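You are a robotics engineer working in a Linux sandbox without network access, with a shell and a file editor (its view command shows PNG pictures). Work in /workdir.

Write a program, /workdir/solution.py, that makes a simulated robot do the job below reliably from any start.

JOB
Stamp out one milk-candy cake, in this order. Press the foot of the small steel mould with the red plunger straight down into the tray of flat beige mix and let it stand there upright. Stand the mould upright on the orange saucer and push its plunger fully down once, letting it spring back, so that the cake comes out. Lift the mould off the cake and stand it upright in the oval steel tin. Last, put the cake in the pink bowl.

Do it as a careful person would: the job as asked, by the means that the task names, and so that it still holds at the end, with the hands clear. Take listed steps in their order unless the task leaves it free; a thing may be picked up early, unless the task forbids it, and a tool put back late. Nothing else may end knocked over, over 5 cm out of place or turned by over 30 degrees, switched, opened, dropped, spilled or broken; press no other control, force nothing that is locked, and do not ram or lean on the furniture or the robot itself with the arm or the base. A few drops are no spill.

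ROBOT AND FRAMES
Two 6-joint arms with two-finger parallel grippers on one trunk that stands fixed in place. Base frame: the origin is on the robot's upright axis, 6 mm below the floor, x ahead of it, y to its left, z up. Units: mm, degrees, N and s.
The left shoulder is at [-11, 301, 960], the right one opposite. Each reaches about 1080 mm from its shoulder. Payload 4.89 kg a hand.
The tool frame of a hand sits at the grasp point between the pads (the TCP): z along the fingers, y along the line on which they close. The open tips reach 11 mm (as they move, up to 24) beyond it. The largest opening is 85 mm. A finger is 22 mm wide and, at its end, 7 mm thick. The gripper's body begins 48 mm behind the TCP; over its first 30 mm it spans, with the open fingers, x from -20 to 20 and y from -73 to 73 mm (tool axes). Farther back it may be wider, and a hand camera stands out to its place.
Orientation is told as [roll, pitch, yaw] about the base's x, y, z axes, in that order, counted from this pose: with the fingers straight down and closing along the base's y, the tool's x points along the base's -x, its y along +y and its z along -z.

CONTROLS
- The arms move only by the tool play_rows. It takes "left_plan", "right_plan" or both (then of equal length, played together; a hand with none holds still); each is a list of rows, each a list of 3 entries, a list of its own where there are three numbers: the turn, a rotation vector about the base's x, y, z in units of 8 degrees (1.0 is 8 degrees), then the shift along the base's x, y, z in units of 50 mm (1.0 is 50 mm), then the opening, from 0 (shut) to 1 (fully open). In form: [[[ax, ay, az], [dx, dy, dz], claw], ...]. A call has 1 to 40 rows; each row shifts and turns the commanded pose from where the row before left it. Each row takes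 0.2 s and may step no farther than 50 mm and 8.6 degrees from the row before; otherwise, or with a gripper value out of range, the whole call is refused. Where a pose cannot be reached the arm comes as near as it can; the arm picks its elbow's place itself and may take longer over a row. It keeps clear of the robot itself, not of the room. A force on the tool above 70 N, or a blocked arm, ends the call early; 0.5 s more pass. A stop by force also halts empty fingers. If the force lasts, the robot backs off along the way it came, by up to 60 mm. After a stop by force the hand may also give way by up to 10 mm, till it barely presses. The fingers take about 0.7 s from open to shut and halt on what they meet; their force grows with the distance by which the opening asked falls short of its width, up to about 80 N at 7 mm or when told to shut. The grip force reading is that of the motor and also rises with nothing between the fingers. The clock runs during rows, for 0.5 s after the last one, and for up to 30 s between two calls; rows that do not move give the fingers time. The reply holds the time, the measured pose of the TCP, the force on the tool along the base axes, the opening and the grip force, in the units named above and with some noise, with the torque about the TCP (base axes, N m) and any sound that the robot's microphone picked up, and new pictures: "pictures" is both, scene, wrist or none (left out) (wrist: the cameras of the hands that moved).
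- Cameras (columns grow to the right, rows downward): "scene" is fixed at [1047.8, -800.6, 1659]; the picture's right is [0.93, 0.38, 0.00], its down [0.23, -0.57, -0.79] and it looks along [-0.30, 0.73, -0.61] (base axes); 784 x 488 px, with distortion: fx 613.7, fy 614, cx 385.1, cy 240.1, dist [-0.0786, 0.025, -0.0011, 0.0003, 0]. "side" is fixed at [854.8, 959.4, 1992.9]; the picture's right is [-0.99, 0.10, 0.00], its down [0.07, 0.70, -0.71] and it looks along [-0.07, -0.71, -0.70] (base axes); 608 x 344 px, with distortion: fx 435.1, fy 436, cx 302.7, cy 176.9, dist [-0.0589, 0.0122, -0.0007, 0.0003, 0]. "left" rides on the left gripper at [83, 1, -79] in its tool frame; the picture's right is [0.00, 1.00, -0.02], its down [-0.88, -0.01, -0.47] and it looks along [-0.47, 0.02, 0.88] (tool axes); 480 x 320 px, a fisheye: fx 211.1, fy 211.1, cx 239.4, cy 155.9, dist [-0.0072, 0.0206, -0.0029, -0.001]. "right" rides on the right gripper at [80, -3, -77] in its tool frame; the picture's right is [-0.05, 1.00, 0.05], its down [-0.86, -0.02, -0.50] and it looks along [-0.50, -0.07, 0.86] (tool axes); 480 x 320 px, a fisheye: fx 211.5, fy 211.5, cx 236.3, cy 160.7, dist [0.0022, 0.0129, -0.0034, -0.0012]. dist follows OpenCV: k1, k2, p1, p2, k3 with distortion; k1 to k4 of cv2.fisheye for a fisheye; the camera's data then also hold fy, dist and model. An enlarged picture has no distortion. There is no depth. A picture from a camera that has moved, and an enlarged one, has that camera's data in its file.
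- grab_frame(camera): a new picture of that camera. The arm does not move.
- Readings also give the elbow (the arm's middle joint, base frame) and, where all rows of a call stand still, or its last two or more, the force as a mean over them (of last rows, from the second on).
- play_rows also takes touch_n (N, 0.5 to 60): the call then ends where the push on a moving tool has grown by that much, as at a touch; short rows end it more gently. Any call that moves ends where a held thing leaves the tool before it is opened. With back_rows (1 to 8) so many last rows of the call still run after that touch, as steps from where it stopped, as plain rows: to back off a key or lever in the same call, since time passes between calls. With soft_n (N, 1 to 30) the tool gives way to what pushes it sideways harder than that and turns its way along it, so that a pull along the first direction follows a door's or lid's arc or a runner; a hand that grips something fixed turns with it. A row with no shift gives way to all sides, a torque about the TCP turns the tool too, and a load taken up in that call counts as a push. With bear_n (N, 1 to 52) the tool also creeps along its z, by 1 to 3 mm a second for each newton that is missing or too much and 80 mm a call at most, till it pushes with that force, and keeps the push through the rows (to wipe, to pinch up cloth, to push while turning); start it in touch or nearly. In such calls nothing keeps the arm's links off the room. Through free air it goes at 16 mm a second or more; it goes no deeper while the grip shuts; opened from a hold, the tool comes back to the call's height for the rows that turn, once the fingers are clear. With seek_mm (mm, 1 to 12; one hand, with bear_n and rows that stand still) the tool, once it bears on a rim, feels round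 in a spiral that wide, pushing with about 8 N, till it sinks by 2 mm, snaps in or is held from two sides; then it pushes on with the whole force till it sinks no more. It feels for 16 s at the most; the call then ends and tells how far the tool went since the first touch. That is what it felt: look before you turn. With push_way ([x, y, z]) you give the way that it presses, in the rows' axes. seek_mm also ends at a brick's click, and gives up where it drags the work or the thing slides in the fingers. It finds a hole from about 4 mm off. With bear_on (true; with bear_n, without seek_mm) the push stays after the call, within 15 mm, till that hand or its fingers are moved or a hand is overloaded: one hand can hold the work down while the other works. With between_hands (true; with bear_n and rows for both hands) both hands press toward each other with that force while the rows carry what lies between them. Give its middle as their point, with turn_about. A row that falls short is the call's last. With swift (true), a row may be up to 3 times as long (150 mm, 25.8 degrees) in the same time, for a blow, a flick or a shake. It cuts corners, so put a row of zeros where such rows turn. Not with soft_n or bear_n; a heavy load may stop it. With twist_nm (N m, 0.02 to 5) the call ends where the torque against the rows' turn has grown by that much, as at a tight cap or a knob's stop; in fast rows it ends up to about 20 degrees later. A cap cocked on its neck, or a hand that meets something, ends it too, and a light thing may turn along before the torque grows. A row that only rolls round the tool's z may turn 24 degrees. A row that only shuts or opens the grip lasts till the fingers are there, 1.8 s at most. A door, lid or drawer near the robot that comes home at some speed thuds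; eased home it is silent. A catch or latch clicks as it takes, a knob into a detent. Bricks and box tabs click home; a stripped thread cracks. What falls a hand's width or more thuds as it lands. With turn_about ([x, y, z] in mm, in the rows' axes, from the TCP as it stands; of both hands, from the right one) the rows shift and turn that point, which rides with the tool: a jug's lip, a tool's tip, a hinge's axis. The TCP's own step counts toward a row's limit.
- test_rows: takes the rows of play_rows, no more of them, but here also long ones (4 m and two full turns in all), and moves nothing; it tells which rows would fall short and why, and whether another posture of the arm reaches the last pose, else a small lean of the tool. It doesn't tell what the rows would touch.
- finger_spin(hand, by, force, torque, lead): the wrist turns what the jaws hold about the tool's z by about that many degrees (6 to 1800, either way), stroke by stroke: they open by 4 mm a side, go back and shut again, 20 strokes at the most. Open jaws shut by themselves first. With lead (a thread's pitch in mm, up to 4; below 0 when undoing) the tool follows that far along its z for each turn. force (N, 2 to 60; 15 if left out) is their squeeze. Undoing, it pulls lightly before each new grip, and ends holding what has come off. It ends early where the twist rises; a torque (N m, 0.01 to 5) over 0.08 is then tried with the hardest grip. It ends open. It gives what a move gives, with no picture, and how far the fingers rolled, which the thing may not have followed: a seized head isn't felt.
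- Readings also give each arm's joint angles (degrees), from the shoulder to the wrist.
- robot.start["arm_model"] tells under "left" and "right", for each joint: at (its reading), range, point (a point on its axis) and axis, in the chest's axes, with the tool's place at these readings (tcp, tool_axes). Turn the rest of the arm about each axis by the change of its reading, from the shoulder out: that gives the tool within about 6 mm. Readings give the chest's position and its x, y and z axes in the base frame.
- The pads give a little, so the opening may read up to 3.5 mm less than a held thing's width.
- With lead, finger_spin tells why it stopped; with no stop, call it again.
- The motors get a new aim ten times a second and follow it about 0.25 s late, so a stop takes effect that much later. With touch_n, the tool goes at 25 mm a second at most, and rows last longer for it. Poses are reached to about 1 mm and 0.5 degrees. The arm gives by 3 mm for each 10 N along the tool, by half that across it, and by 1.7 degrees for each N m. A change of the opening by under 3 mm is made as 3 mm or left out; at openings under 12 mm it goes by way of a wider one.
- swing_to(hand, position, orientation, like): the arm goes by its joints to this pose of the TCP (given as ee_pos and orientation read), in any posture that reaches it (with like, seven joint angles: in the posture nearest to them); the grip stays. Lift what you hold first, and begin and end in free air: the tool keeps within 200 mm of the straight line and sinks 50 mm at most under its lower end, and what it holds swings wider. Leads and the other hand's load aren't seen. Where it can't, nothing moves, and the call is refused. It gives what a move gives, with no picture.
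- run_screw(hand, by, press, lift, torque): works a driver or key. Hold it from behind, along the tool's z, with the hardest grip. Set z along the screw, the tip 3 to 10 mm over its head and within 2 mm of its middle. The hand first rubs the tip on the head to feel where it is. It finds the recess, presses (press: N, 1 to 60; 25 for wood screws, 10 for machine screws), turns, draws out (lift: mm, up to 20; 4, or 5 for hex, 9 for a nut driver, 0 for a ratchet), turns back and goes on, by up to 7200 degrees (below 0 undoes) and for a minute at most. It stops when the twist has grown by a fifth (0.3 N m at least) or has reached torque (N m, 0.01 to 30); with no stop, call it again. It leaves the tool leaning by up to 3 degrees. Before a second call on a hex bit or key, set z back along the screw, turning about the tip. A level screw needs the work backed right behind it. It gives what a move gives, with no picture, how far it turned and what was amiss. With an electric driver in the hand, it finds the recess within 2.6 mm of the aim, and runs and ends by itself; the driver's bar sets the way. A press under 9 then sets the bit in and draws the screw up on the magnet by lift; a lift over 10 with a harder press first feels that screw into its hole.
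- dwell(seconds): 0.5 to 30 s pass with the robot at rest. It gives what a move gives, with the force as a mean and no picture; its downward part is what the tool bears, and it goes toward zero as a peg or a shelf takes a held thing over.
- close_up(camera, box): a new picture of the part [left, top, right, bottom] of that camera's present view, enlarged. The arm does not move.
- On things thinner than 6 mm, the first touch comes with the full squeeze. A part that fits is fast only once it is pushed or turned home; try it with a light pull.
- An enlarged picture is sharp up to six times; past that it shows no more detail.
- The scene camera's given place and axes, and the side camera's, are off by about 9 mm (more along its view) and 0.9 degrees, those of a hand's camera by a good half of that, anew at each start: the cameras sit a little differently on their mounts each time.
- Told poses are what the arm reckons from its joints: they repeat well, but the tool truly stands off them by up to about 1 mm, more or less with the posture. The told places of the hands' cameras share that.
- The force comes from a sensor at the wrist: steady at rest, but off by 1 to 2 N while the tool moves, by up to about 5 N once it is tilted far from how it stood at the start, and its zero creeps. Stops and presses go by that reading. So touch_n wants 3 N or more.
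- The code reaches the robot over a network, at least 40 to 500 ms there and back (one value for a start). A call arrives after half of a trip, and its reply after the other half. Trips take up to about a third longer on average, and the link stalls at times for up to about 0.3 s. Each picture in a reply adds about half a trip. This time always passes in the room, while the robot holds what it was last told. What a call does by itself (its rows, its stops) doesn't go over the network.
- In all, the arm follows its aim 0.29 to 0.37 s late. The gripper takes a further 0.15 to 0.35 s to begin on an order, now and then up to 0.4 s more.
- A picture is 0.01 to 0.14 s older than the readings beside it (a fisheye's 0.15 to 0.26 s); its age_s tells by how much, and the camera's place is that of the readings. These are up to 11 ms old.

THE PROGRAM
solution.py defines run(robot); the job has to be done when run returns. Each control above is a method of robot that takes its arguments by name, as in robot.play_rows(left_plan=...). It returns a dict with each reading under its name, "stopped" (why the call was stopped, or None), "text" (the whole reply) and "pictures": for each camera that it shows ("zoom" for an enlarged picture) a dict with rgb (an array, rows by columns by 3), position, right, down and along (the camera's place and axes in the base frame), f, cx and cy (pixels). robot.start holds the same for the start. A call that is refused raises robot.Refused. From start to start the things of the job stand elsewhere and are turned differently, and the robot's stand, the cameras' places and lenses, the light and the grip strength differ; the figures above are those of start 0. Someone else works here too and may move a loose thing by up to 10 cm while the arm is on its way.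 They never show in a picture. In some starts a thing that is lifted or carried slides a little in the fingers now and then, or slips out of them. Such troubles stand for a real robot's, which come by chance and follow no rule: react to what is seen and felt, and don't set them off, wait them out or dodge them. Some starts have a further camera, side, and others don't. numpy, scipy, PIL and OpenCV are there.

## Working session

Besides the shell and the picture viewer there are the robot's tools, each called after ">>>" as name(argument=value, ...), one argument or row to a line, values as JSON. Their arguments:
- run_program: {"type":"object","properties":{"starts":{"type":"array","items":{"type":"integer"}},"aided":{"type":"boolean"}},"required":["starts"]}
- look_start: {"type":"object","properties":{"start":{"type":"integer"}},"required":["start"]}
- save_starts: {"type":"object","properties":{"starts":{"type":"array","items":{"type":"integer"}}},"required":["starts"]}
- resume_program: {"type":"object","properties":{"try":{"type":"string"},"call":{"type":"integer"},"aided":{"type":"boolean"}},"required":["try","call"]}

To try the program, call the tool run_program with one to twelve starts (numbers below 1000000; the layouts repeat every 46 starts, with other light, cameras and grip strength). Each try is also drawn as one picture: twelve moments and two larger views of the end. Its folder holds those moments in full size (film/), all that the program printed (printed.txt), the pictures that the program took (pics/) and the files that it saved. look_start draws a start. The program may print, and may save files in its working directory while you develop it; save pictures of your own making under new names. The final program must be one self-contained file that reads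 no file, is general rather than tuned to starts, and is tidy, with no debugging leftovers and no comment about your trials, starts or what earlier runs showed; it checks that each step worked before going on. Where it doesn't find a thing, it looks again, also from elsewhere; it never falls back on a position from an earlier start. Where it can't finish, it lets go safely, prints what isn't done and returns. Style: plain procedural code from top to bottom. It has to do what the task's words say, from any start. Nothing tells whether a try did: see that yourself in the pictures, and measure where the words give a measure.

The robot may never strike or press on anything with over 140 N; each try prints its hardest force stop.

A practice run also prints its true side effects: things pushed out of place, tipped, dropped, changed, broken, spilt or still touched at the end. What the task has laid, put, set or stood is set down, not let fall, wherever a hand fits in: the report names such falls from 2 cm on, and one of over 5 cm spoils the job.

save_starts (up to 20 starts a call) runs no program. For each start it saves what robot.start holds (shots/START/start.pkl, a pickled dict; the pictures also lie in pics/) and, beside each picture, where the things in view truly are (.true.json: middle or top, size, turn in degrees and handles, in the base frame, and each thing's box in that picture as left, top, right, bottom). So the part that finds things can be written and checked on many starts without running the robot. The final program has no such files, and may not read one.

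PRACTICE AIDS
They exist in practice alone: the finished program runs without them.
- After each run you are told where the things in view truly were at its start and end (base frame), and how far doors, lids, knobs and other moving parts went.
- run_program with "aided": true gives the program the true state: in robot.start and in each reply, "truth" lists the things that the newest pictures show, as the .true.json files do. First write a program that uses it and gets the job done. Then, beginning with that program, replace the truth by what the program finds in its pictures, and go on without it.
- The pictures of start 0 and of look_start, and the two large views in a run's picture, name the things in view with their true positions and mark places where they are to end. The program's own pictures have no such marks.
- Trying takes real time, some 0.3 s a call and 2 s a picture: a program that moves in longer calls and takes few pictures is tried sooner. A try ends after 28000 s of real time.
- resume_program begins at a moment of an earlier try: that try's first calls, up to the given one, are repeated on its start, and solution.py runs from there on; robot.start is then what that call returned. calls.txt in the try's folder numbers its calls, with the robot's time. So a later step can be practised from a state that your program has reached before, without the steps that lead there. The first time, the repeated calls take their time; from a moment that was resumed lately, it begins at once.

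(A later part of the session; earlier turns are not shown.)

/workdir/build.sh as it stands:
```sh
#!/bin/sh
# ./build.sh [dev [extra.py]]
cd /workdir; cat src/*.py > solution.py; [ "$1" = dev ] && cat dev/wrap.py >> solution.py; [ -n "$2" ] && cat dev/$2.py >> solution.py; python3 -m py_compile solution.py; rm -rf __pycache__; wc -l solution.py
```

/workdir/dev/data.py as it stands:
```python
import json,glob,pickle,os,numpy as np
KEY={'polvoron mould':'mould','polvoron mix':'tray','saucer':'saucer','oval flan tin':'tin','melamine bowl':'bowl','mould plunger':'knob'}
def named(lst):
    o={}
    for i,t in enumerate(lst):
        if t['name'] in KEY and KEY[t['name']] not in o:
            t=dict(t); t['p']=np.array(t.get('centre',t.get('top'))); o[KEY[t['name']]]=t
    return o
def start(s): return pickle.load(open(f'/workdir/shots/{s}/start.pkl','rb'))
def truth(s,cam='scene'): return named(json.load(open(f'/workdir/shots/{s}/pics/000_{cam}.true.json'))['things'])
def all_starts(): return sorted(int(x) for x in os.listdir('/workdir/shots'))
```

```bash
cd /workdir; grep -v '^ *$' runs/031_start253/printed.txt | cut -c1-170 | sed -n 8,32p; grep -B5 -A2 "left the tool" runs/031_start253/moves.txt | cut -c1-150
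```

```text
[31 t46] find saucer
   34 look r saucer True sw268 t45 h470 [ 407.9 -586.5  814.7] yaw 0 sc 0.69 sz 1.000 d 6.8 | err [ 4.9 -2.5] 5.7 yaw -66 tilt 0
[34 t58] pick_mould tray
   40 look r mould True sw17 t45 h169 [  318.3 -1143.4   809.9] yaw 13 sc 0.00 sz 0.000 d 0.1 | err [ 0.3 -0.4] 0.9 yaw 0 tilt 0
   43 look r mould True sw15 t45 h101 [  317.6 -1143.6   809.9] yaw 13 sc 0.00 sz 0.000 d 0.8 | err [-0.4 -0.6] 0.9 yaw 0 tilt 0
close_on_stem r sw14 t45 b0 span499
knob_in_hand [ 38.2   0.2 -23.6]
feel_down True h56.7 F[-0.4, -2.8, 3.2]
DROPPED to knob tray 22.1
[56 t108] set_mould right tray
knob_in_hand [ 3.7 -0.9 10.3]
   60 look r tray True sw93 t45 h194 [ 313.4 -942.4  826.3] yaw 12 sc 0.73 sz 1.000 d 2.8 | err [-1.6  0.6] 17.3 yaw -2 tilt 0
knob_in_hand [ 0.7  0.1 13.7]
knob_in_hand [ 0.9 -0.3 13.1]
Trying again, because stopped in row 5 (right hand): the held thing left the tool; the commanded pose is now the measured one
[65 t121] find mould
Not done: pressing the mould into the mix, standing it on the saucer, pushing its plunger, standing it in the tin, putting the cake in the bowl; the mould is not to be se
[113 t242] empty_hands
END calls 115 pics 48 t 250.6 scale 0.888 counter 809.9 {'right': array([-3.4,  6.2, -0.7]), 'left': array([0.5, 1.2, 2.4])} cpu 13
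55 t106.0 right n4 [314.3, -1133.8, 917.4] [-0.1, 45.0, 109.8] F[-0.9, -2.2, 2.3] w22.1 gf73.6 q[-83.7, 34.2, 0.0, 104.2, 182.5, 80.3, 170.3] None []
56 t108.4 right n8 [313.5, -1134.1, 975.5] [0.0, 45.0, 109.9] F[-0.6, -1.7, 0.9] w22.1 gf74.1 q[-83.8, 28.5, 0.0, 102.3, 175.0, 80.3, 170.2] None []
58 t110.3 right n4 [313.3, -1134.4, 1002.8] [0.0, 45.0, 109.9] F[-0.8, -2.6, 1.4] w22.1 gf73.4 q[-83.8, 26.2, 0.0, 101.1, 171.4, 80.3, 170.2] None []
59 t113.9 right n14 [224.8, -1096.4, 1003.7] [0.3, 45.1, 171.0] F[1.6, 0.1, -2.7] w22.1 gf73.3 q[-102.3, 25.0, 0.0, 90.1, 112.1, 44.9, 85.6] None []
62 t116.9 right n8 [303.0, -941.6, 1006.8] [-0.2, 44.9, 176.0] F[0.2, -0.1, -2.3] w22.1 gf73.9 q[-97.0, 8.0, 0.0, 112.2, 116.9, 45.2, 85.6] None []
64 t118.4 right n5 [303.1, -941.9, 978.9] [-0.2, 45.0, 176.0] F[1.3, 0.0, -2.2] w0.0 gf46.9 q[-97.0, 10.2, 0.0, 114.3, 121.3, 45.1, 85.6] stopped in r
65 t120.8 right n4 [303.0, -941.9, 978.7] [-0.2, 44.9, 176.0] F[1.4, 0.2, -2.2] w48.1 gf0.0 q[-97.0, 10.2, 0.0, 114.4, 121.4, 45.2, 85.6] None ['heard
66 t123.5 right n9 [233.3, -937.2, 1279.5] [0.1, 24.9, 168.9] F[0.2, -0.1, -1.6] w48.1 gf0.0 q[-97.1, 1.1, 0.0, 72.5, 75.6, 65.1, 94.5] None []
```

View /workdir/runs/031_start253/film.png

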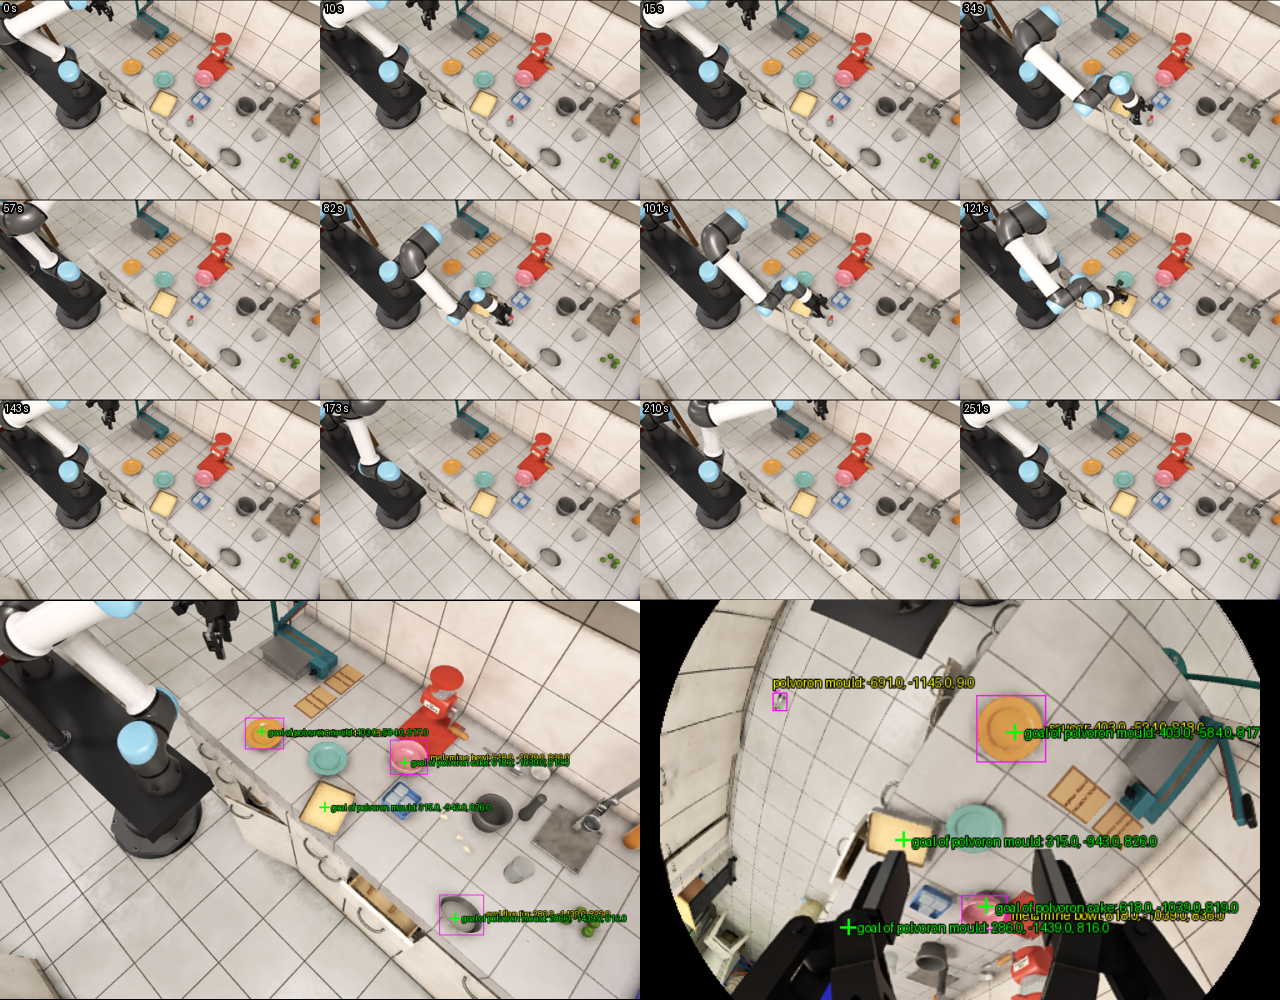

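```bash
cd /workdir && export OMP_NUM_THREADS=1 OPENBLAS_NUM_THREADS=1; timeout 560 python3 dev/dry.py 20 21 30 0.01; ./build.sh; awk 'length>120' solution.py; grep -c "truth\|pickle" solution.py
```

```text
34 runs; done 34 min span [185, 196, 209, 243, 281, 291, 316, 317] min ahead [18, 81, 132, 144, 144, 145, 148, 149] relays 23 handover 0
1550 solution.py
0
```

>>> run_program(
  starts=[295,299,292,298,303,289,284,301],
)

```text
start 295: the program ran to its end; ended at 252 s after 164 calls; force stops 0; side effects: none; picture: runs/032_start295/film.png
truly, at the start (base frame, mm): polvoron mould middle [818.0, 474.0, 995.0], turned 60.0 degrees; polvoron mix top [469.0, 709.0, 968.0], turned -134.0 degrees; saucer middle [190.0, 945.0, 959.0], turned 161.0 degrees; mould plunger middle [818.0, 474.0, 1061.0], slid to -0.0 (shut 0.0, open 13.0); oval flan tin middle [867.0, 305.0, 969.0], turned -13.0 degrees; melamine bowl middle [616.0, 820.0, 979.0], turned -145.0 degrees
truly, at the end (base frame, mm): polvoron mould middle [866.0, 307.0, 1000.0], turned 27.0 degrees; polvoron mix top [469.0, 709.0, 968.0], turned -134.0 degrees; saucer middle [190.0, 945.0, 959.0], turned 161.0 degrees; mould plunger middle [866.0, 307.0, 1065.0], slid to -0.0 (shut 0.0, open 13.0); oval flan tin middle [867.0, 305.0, 969.0], turned -13.0 degrees; melamine bowl middle [616.0, 820.0, 979.0], turned -145.0 degrees; tray of polvoron mix middle [469.0, 709.0, 966.0], turned -134.0 degrees
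truly, parts that move: mould plunger slides from 0 (shut) to 13 (open) mm: -0 at the start, -0 to 13 on the way, -0 at the end; bowl cabinet right drawer slides from 0 (shut) to 354 (open) mm: 0 at the start, 0 to 0 on the way, 0 at the end; ice crusher lid turns from 0 (shut) to 110 (open) degrees: -0 at the start, -0 to -0 on the way, -0 at the end; ice crusher crank turns from 0 (shut) to 360 (open) degrees: 0 at the start, 0 to 0 on the way, 0 at the end; bowl cabinet left drawer slides from 0 (shut) to 354 (open) mm: 0 at the start, 0 to 0 on the way, 0 at the end; baking cabinet right drawer slides from 0 (shut) to 354 (open) mm: 0 at the start, 0 to 0 on the way, 0 at the end; sealer time dial turns from 0 (shut) to 240 (open) degrees: 0 at the start, 0 to 0 on the way, 0 at the end; baking cabinet left drawer slides from 0 (shut) to 354 (open) mm: 0 at the start, 0 to 0 on the way, 0 at the end
Done: the mould stands in the tin and the cake lies in the bowl.

start 299: the program ran to its end; ended at 303 s after 170 calls; force stops 0; side effects: none; picture: runs/032_start299/film.png
truly, at the start (base frame, mm): polvoron mould middle [318.0, -1143.0, 849.0], turned 13.0 degrees; polvoron mix top [315.0, -943.0, 826.0], turned -166.0 degrees; saucer middle [403.0, -584.0, 818.0], turned 66.0 degrees; mould plunger middle [318.0, -1143.0, 906.0], slid to -0.0 (shut 0.0, open 11.0); oval flan tin middle [286.0, -1439.0, 826.0], turned -91.0 degrees; melamine bowl middle [618.0, -1039.0, 836.0], turned -4.0 degrees; tray of polvoron mix middle [315.0, -943.0, 823.0], turned -166.0 degrees; saucer middle [461.0, -825.0, 818.0], turned 176.0 degrees
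truly, at the end (base frame, mm): polvoron mould middle [286.0, -1439.0, 853.0], turned 88.0 degrees; polvoron mix top [315.0, -943.0, 826.0], turned -166.0 degrees; saucer middle [403.0, -584.0, 818.0], turned 66.0 degrees; mould plunger middle [286.0, -1439.0, 910.0], slid to -0.0 (shut 0.0, open 11.0); oval flan tin middle [286.0, -1439.0, 826.0], turned -91.0 degrees; melamine bowl middle [618.0, -1039.0, 836.0], turned -4.0 degrees
truly, parts that move: mould plunger slides from 0 (shut) to 11 (open) mm: -0 at the start, -0 to 11.2 on the way, -0 at the end; bowl cabinet left drawer slides from 0 (shut) to 306 (open) mm: 0 at the start, 0 to 0 on the way, 0 at the end; bowl cabinet right drawer slides from 0 (shut) to 306 (open) mm: 53.8 at the start, 53.8 to 53.8 on the way, 53.8 at the end; ice crusher lid turns from 0 (shut) to 110 (open) degrees: -0 at the start, -0 to -0 on the way, -0 at the end; ice crusher crank turns from 0 (shut) to 360 (open) degrees: 0 at the start, 0 to 0 on the way, 0 at the end; sealer arm turns from 0 (shut) to 50 (open) degrees: -0 at the start, -0 to -0 on the way, -0 at the end; baking cabinet right drawer slides from 0 (shut) to 306 (open) mm: 0 at the start, 0 to 0 on the way, 0 at the end; sealer time dial turns from 0 (shut) to 240 (open) degrees: 0 at the start, 0 to 0 on the way, 0 at the end
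Done: the mould stands in the tin and the cake lies in the bowl.

start 292: the program ran to its end; ended at 297 s after 174 calls; force stops 0; side effects: none; picture: runs/032_start292/film.png
truly, at the start (base frame, mm): polvoron mould middle [1020.0, -801.0, 870.0], turned -108.0 degrees; polvoron mix top [896.0, -503.0, 847.0], turned -123.0 degrees; saucer middle [604.0, -380.0, 839.0], turned -19.0 degrees; mould plunger middle [1020.0, -801.0, 928.0], slid to -0.0 (shut 0.0, open 11.0); oval flan tin middle [1064.0, -684.0, 847.0], turned 163.0 degrees; melamine bowl middle [1033.0, -394.0, 857.0], turned -123.0 degrees; sealer arm middle [663.0, 123.0, 1015.0], turned to -0.0 degrees (shut 0.0, open 50.0)
truly, at the end (base frame, mm): polvoron mould middle [1068.0, -685.0, 874.0], turned -33.0 degrees; polvoron mix top [896.0, -503.0, 847.0], turned -123.0 degrees; saucer middle [604.0, -380.0, 839.0], turned -19.0 degrees; mould plunger middle [1068.0, -685.0, 931.0], slid to -0.0 (shut 0.0, open 11.0); oval flan tin middle [1064.0, -684.0, 847.0], turned 163.0 degrees; melamine bowl middle [1033.0, -394.0, 857.0], turned -123.0 degrees; floor fan vanes middle [459.0, 726.0, 938.0], turned to 0.0 degrees (shut 0.0, open 180.0)
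truly, parts that move: mould plunger slides from 0 (shut) to 11 (open) mm: -0 at the start, -0 to 11.3 on the way, -0 at the end; sealer arm turns from 0 (shut) to 50 (open) degrees: -0 at the start, -0 to -0 on the way, -0 at the end; floor fan vanes turns from 0 (shut) to 180 (open) degrees: 0 at the start, 0 to 0 on the way, 0 at the end; ice crusher crank turns from 0 (shut) to 360 (open) degrees: 0 at the start, 0 to 0 on the way, 0 at the end; bowl cabinet left drawer slides from 0 (shut) to 307 (open) mm: 0 at the start, 0 to 0 on the way, 0 at the end; bowl cabinet right drawer slides from 0 (shut) to 307 (open) mm: 0 at the start, 0 to 0 on the way, 0 at the end; ice crusher lid turns from 0 (shut) to 110 (open) degrees: -0 at the start, -0 to -0 on the way, -0 at the end; baking cabinet right drawer slides from 0 (shut) to 307 (open) mm: 0 at the start, 0 to 0 on the way, 0 at the end
Done: the mould stands in the tin and the cake lies in the bowl.

start 298: the program ran to its end; ended at 286 s after 169 calls; force stops 0; side effects: none; picture: runs/032_start298/film.png
truly, at the start (base frame, mm): polvoron mould middle [1035.0, 187.0, 890.0], turned 46.0 degrees; polvoron mix top [751.0, 473.0, 865.0], turned -145.0 degrees; saucer middle [458.0, 656.0, 858.0], turned -143.0 degrees; mould plunger middle [1035.0, 187.0, 949.0], slid to -0.0 (shut 0.0, open 12.0); oval flan tin middle [842.0, 262.0, 866.0], turned 4.0 degrees; melamine bowl middle [857.0, 592.0, 876.0], turned -139.0 degrees; tray of polvoron mix middle [751.0, 473.0, 863.0], turned -145.0 degrees; saucer middle [741.0, 683.0, 858.0], turned -129.0 degrees; lined paper pouch middle [564.0, 810.0, 849.0], its own corners [[481.0, 784.0, 849.0], [556.0, 723.0, 849.0],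 [647.0, 836.0, 849.0], [572.0, 897.0, 849.0]], 100% lying open
truly, at the end (base frame, mm): polvoron mould middle [841.0, 261.0, 894.0], turned 29.0 degrees; polvoron mix top [751.0, 473.0, 865.0], turned -145.0 degrees; saucer middle [458.0, 656.0, 858.0], turned -143.0 degrees; mould plunger middle [841.0, 261.0, 952.0], slid to -0.0 (shut 0.0, open 12.0); oval flan tin middle [842.0, 262.0, 866.0], turned 4.0 degrees; melamine bowl middle [857.0, 592.0, 876.0], turned -140.0 degrees
truly, parts that move: mould plunger slides from 0 (shut) to 12 (open) mm: -0 at the start, -0 to 11.6 on the way, -0 at the end; bowl cabinet right drawer slides from 0 (shut) to 316 (open) mm: 51.6 at the start, 51.6 to 51.6 on the way, 51.6 at the end; ice crusher lid turns from 0 (shut) to 110 (open) degrees: -0 at the start, -0 to -0 on the way, -0 at the end; baking cabinet right drawer slides from 0 (shut) to 316 (open) mm: 0 at the start, 0 to 0 on the way, 0 at the end; bowl cabinet left drawer slides from 0 (shut) to 316 (open) mm: 0 at the start, 0 to 0 on the way, 0 at the end; sealer time dial turns from 0 (shut) to 240 (open) degrees: 0 at the start, 0 to 0 on the way, 0 at the end; ice crusher crank turns from 0 (shut) to 360 (open) degrees: 0 at the start, 0 to 0 on the way, 0 at the end; baking cabinet left drawer slides from 0 (shut) to 316 (open) mm: 0 at the start, 0 to 0 on the way, 0 at the end
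Done: the mould stands in the tin and the cake lies in the bowl.

start 303: the program ran to its end; ended at 313 s after 167 calls; force stops 0; side effects: none; picture: runs/032_start303/film.png
truly, at the start (base frame, mm): polvoron mould middle [688.0, -365.0, 991.0], turned -60.0 degrees; polvoron mix top [894.0, -128.0, 964.0], turned -168.0 degrees; saucer middle [728.0, 128.0, 955.0], turned -79.0 degrees; mould plunger middle [688.0, -365.0, 1056.0], slid to -0.0 (shut 0.0, open 13.0); oval flan tin middle [749.0, -621.0, 965.0], turned 97.0 degrees; melamine bowl middle [1077.0, -176.0, 975.0], turned -173.0 degrees
truly, at the end (base frame, mm): polvoron mould middle [751.0, -619.0, 995.0], turned -45.0 degrees; polvoron mix top [894.0, -128.0, 964.0], turned -168.0 degrees; saucer middle [728.0, 128.0, 955.0], turned -79.0 degrees; mould plunger middle [751.0, -619.0, 1061.0], slid to -0.0 (shut 0.0, open 13.0); oval flan tin middle [749.0, -621.0, 965.0], turned 97.0 degrees; melamine bowl middle [1077.0, -176.0, 975.0], turned -173.0 degrees
truly, parts that move: mould plunger slides from 0 (shut) to 13 (open) mm: -0 at the start, -0 to 12.8 on the way, -0 at the end; ice crusher lid turns from 0 (shut) to 110 (open) degrees: -0 at the start, -0 to -0 on the way, -0 at the end; ice crusher crank turns from 0 (shut) to 360 (open) degrees: 0 at the start, 0 to 0 on the way, 0 at the end; bowl cabinet left drawer slides from 0 (shut) to 350 (open) mm: 0 at the start, 0 to 0 on the way, 0 at the end; bowl cabinet right drawer slides from 0 (shut) to 350 (open) mm: 0 at the start, 0 to 0 on the way, 0 at the end; baking cabinet right drawer slides from 0 (shut) to 350 (open) mm: 0 at the start, 0 to 0 on the way, 0 at the end
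Done: the mould stands in the tin and the cake lies in the bowl.

start 289: the program ran to its end; ended at 310 s after 176 calls; force stops 0; side effects: none; picture: runs/032_start289/film.png
truly, at the start (base frame, mm): polvoron mould middle [822.0, -152.0, 986.0], turned 134.0 degrees; polvoron mix top [904.0, 270.0, 959.0], turned 177.0 degrees; saucer middle [684.0, 364.0, 950.0], turned 77.0 degrees; mould plunger middle [822.0, -152.0, 1051.0], slid to -0.0 (shut 0.0, open 13.0); oval flan tin middle [896.0, 39.0, 959.0], turned -131.0 degrees; melamine bowl middle [1083.0, 257.0, 970.0], turned -158.0 degrees
truly, at the end (base frame, mm): polvoron mould middle [896.0, 43.0, 990.0], turned 100.0 degrees; polvoron mix top [904.0, 270.0, 959.0], turned 177.0 degrees; saucer middle [684.0, 364.0, 950.0], turned 77.0 degrees; mould plunger middle [896.0, 43.0, 1055.0], slid to -0.0 (shut 0.0, open 13.0); oval flan tin middle [896.0, 39.0, 959.0], turned -131.0 degrees; melamine bowl middle [1083.0, 257.0, 970.0], turned -158.0 degrees
truly, parts that move: mould plunger slides from 0 (shut) to 13 (open) mm: -0 at the start, -0 to 12.8 on the way, -0 at the end; bowl cabinet right drawer slides from 0 (shut) to 351 (open) mm: 44.4 at the start, 44.4 to 44.4 on the way, 44.4 at the end; ice crusher lid turns from 0 (shut) to 110 (open) degrees: -0 at the start, -0 to -0 on the way, -0 at the end; ice crusher crank turns from 0 (shut) to 360 (open) degrees: 0 at the start, 0 to 0 on the way, 0 at the end; bowl cabinet left drawer slides from 0 (shut) to 351 (open) mm: 0 at the start, 0 to 0 on the way, 0 at the end; baking cabinet right drawer slides from 0 (shut) to 351 (open) mm: 0 at the start, 0 to 0 on the way, 0 at the end
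Done: the mould stands in the tin and the cake lies in the bowl.

start 284: the program ran to its end; ended at 308 s after 167 calls; force stops 0; side effects: none; picture: runs/032_start284/film.png
truly, at the start (base frame, mm): polvoron mould middle [385.0, -984.0, 975.0], turned 171.0 degrees; polvoron mix top [606.0, -664.0, 949.0], turned 123.0 degrees; saucer middle [742.0, -280.0, 940.0], turned 38.0 degrees; mould plunger middle [385.0, -984.0, 1040.0], slid to -0.0 (shut 0.0, open 13.0); oval flan tin middle [318.0, -864.0, 949.0], turned -33.0 degrees; melamine bowl middle [729.0, -827.0, 960.0], turned 23.0 degrees
truly, at the end (base frame, mm): polvoron mould middle [317.0, -865.0, 980.0], turned 148.0 degrees; polvoron mix top [606.0, -664.0, 949.0], turned 123.0 degrees; saucer middle [742.0, -279.0, 940.0], turned 38.0 degrees; mould plunger middle [317.0, -865.0, 1044.0], slid to -0.0 (shut 0.0, open 13.0); oval flan tin middle [318.0, -864.0, 949.0], turned -33.0 degrees; melamine bowl middle [729.0, -827.0, 960.0], turned 23.0 degrees; tray of polvoron mix middle [606.0, -664.0, 946.0], turned 123.0 degrees
truly, parts that move: mould plunger slides from 0 (shut) to 13 (open) mm: -0 at the start, -0 to 12.7 on the way, -0 at the end; ice crusher lid turns from 0 (shut) to 110 (open) degrees: -0 at the start, -0 to -0 on the way, -0 at the end; ice crusher crank turns from 0 (shut) to 360 (open) degrees: 0 at the start, 0 to 0 on the way, 0 at the end; bowl cabinet left drawer slides from 0 (shut) to 346 (open) mm: 0 at the start, 0 to 0 on the way, 0 at the end; baking cabinet right drawer slides from 0 (shut) to 346 (open) mm: 0 at the start, 0 to 0 on the way, 0 at the end; sealer time dial turns from 0 (shut) to 240 (open) degrees: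 0 at the start, 0 to 0 on the way, 0 at the end; baking cabinet left drawer slides from 0 (shut) to 346 (open) mm: 67.5 at the start, 67.5 to 67.5 on the way, 67.5 at the end; bowl cabinet right drawer slides from 0 (shut) to 346 (open) mm: 0 at the start, 0 to 0 on the way, 0 at the end
Done: the mould stands in the tin and the cake lies in the bowl.

start 301: the program ran to its end; ended at 571 s after 300 calls; force stops 0; side effects: none; picture: runs/032_start301/film.png
truly, at the start (base frame, mm): polvoron mould middle [838.0, -165.0, 973.0], turned -149.0 degrees; polvoron mix top [851.0, 26.0, 946.0], turned 163.0 degrees; saucer middle [822.0, 385.0, 937.0], turned 78.0 degrees; mould plunger middle [838.0, -165.0, 1037.0], slid to -0.0 (shut 0.0, open 13.0); oval flan tin middle [792.0, -358.0, 947.0], turned 79.0 degrees; melamine bowl middle [1012.0, -25.0, 957.0], turned 166.0 degrees
truly, at the end (base frame, mm): polvoron mould middle [792.0, -360.0, 977.0], turned -145.0 degrees; polvoron mix top [851.0, 26.0, 946.0], turned 163.0 degrees; saucer middle [821.0, 385.0, 937.0], turned 78.0 degrees; mould plunger middle [792.0, -360.0, 1042.0], slid to -0.0 (shut 0.0, open 13.0); oval flan tin middle [792.0, -358.0, 946.0], turned 79.0 degrees; melamine bowl middle [1048.0, -85.0, 957.0], turned 165.0 degrees
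truly, parts that move: mould plunger slides from 0 (shut) to 13 (open) mm: -0 at the start, -0 to 12.7 on the way, -0 at the end; bowl cabinet left drawer slides from 0 (shut) to 347 (open) mm: 0 at the start, 0 to 0 on the way, 0 at the end; bowl cabinet right drawer slides from 0 (shut) to 347 (open) mm: 0 at the start, 0 to 0 on the way, 0 at the end; ice crusher lid turns from 0 (shut) to 110 (open) degrees: -0 at the start, -0 to -0 on the way, -0 at the end; ice crusher crank turns from 0 (shut) to 360 (open) degrees: 0 at the start, 0 to 0 on the way, 0 at the end; baking cabinet right drawer slides from 0 (shut) to 347 (open) mm: 33.5 at the start, 33.5 to 33.5 on the way, 33.5 at the end; sealer time dial turns from 0 (shut) to 240 (open) degrees: 0 at the start, 0 to 0 on the way, 0 at the end; baking cabinet left drawer slides from 0 (shut) to 347 (open) mm: 0 at the start, 0 to 0 on the way, 0 at the end
Trying again, because stopped in row 8 (right hand): the held thing left the tool; the commanded pose is now the measured one
Done: the mould stands in the tin and the cake lies in the bowl.
```

```bash
cd /workdir && wc -l solution.py && cp solution.py /tmp/sol_before.py && ./build.sh && diff -q solution.py /tmp/sol_before.py; ls runs | tail -20; grep -n -i "truth\|pickle\|open(" solution.py | head
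```

```text
1550 solution.py
1550 solution.py
028_start46
029_start47
029_start78
030_start239
030_start240
030_start246
030_start249
030_start252
030_start253
031_start236
031_start249
031_start253
032_start284
032_start289
032_start292
032_start295
032_start298
032_start299
032_start301
032_start303
```

```bash
cd /workdir && ls runs/032_start284 runs/032_start284/film; cat dev/mont.py; cat runs/032_start301/printed.txt
```

```text
runs/032_start284:
calls.txt
film
film.png
pics
printed.txt
solution.py

runs/032_start284/film:
00_0s.png
01_11s.png
02_23s.png
03_45s.png
04_64s.png
05_90s.png
06_107s.png
07_139s.png
08_165s.png
09_204s.png
10_246s.png
11_308s.png
import sys,cv2,numpy as np
def mont(files,out,cols=3,size=500,labels=None):
    ims=[]
    for i,f in enumerate(files):
        im=cv2.imread(f) if isinstance(f,str) else f
        s=size/max(im.shape[:2]); im=cv2.resize(im,None,fx=s,fy=s,interpolation=cv2.INTER_AREA if s<1 else cv2.INTER_CUBIC)
        lab=labels[i] if labels else (f.split('/')[-1][:-4] if isinstance(f,str) else str(i))
        cv2.putText(im,lab,(4,14),0,0.45,(255,0,0),1)
        ims.append(im)
    h=max(i.shape[0] for i in ims); w=max(i.shape[1] for i in ims)
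    rows=(len(ims)+cols-1)//cols
    o=np.zeros((rows*h,cols*w,3),np.uint8)
    for i,im in enumerate(ims): o[i//cols*h:i//cols*h+im.shape[0],i%cols*w:i%cols*w+im.shape[1]]=im
    cv2.imwrite(out,o)
if __name__=='__main__': mont(sys.argv[3:],'/tmp/m.png',int(sys.argv[1]),int(sys.argv[2]))
Trying again, because stopped in row 8 (right hand): the held thing left the tool; the commanded pose is now the measured one
Done: the mould stands in the tin and the cake lies in the bowl.
```

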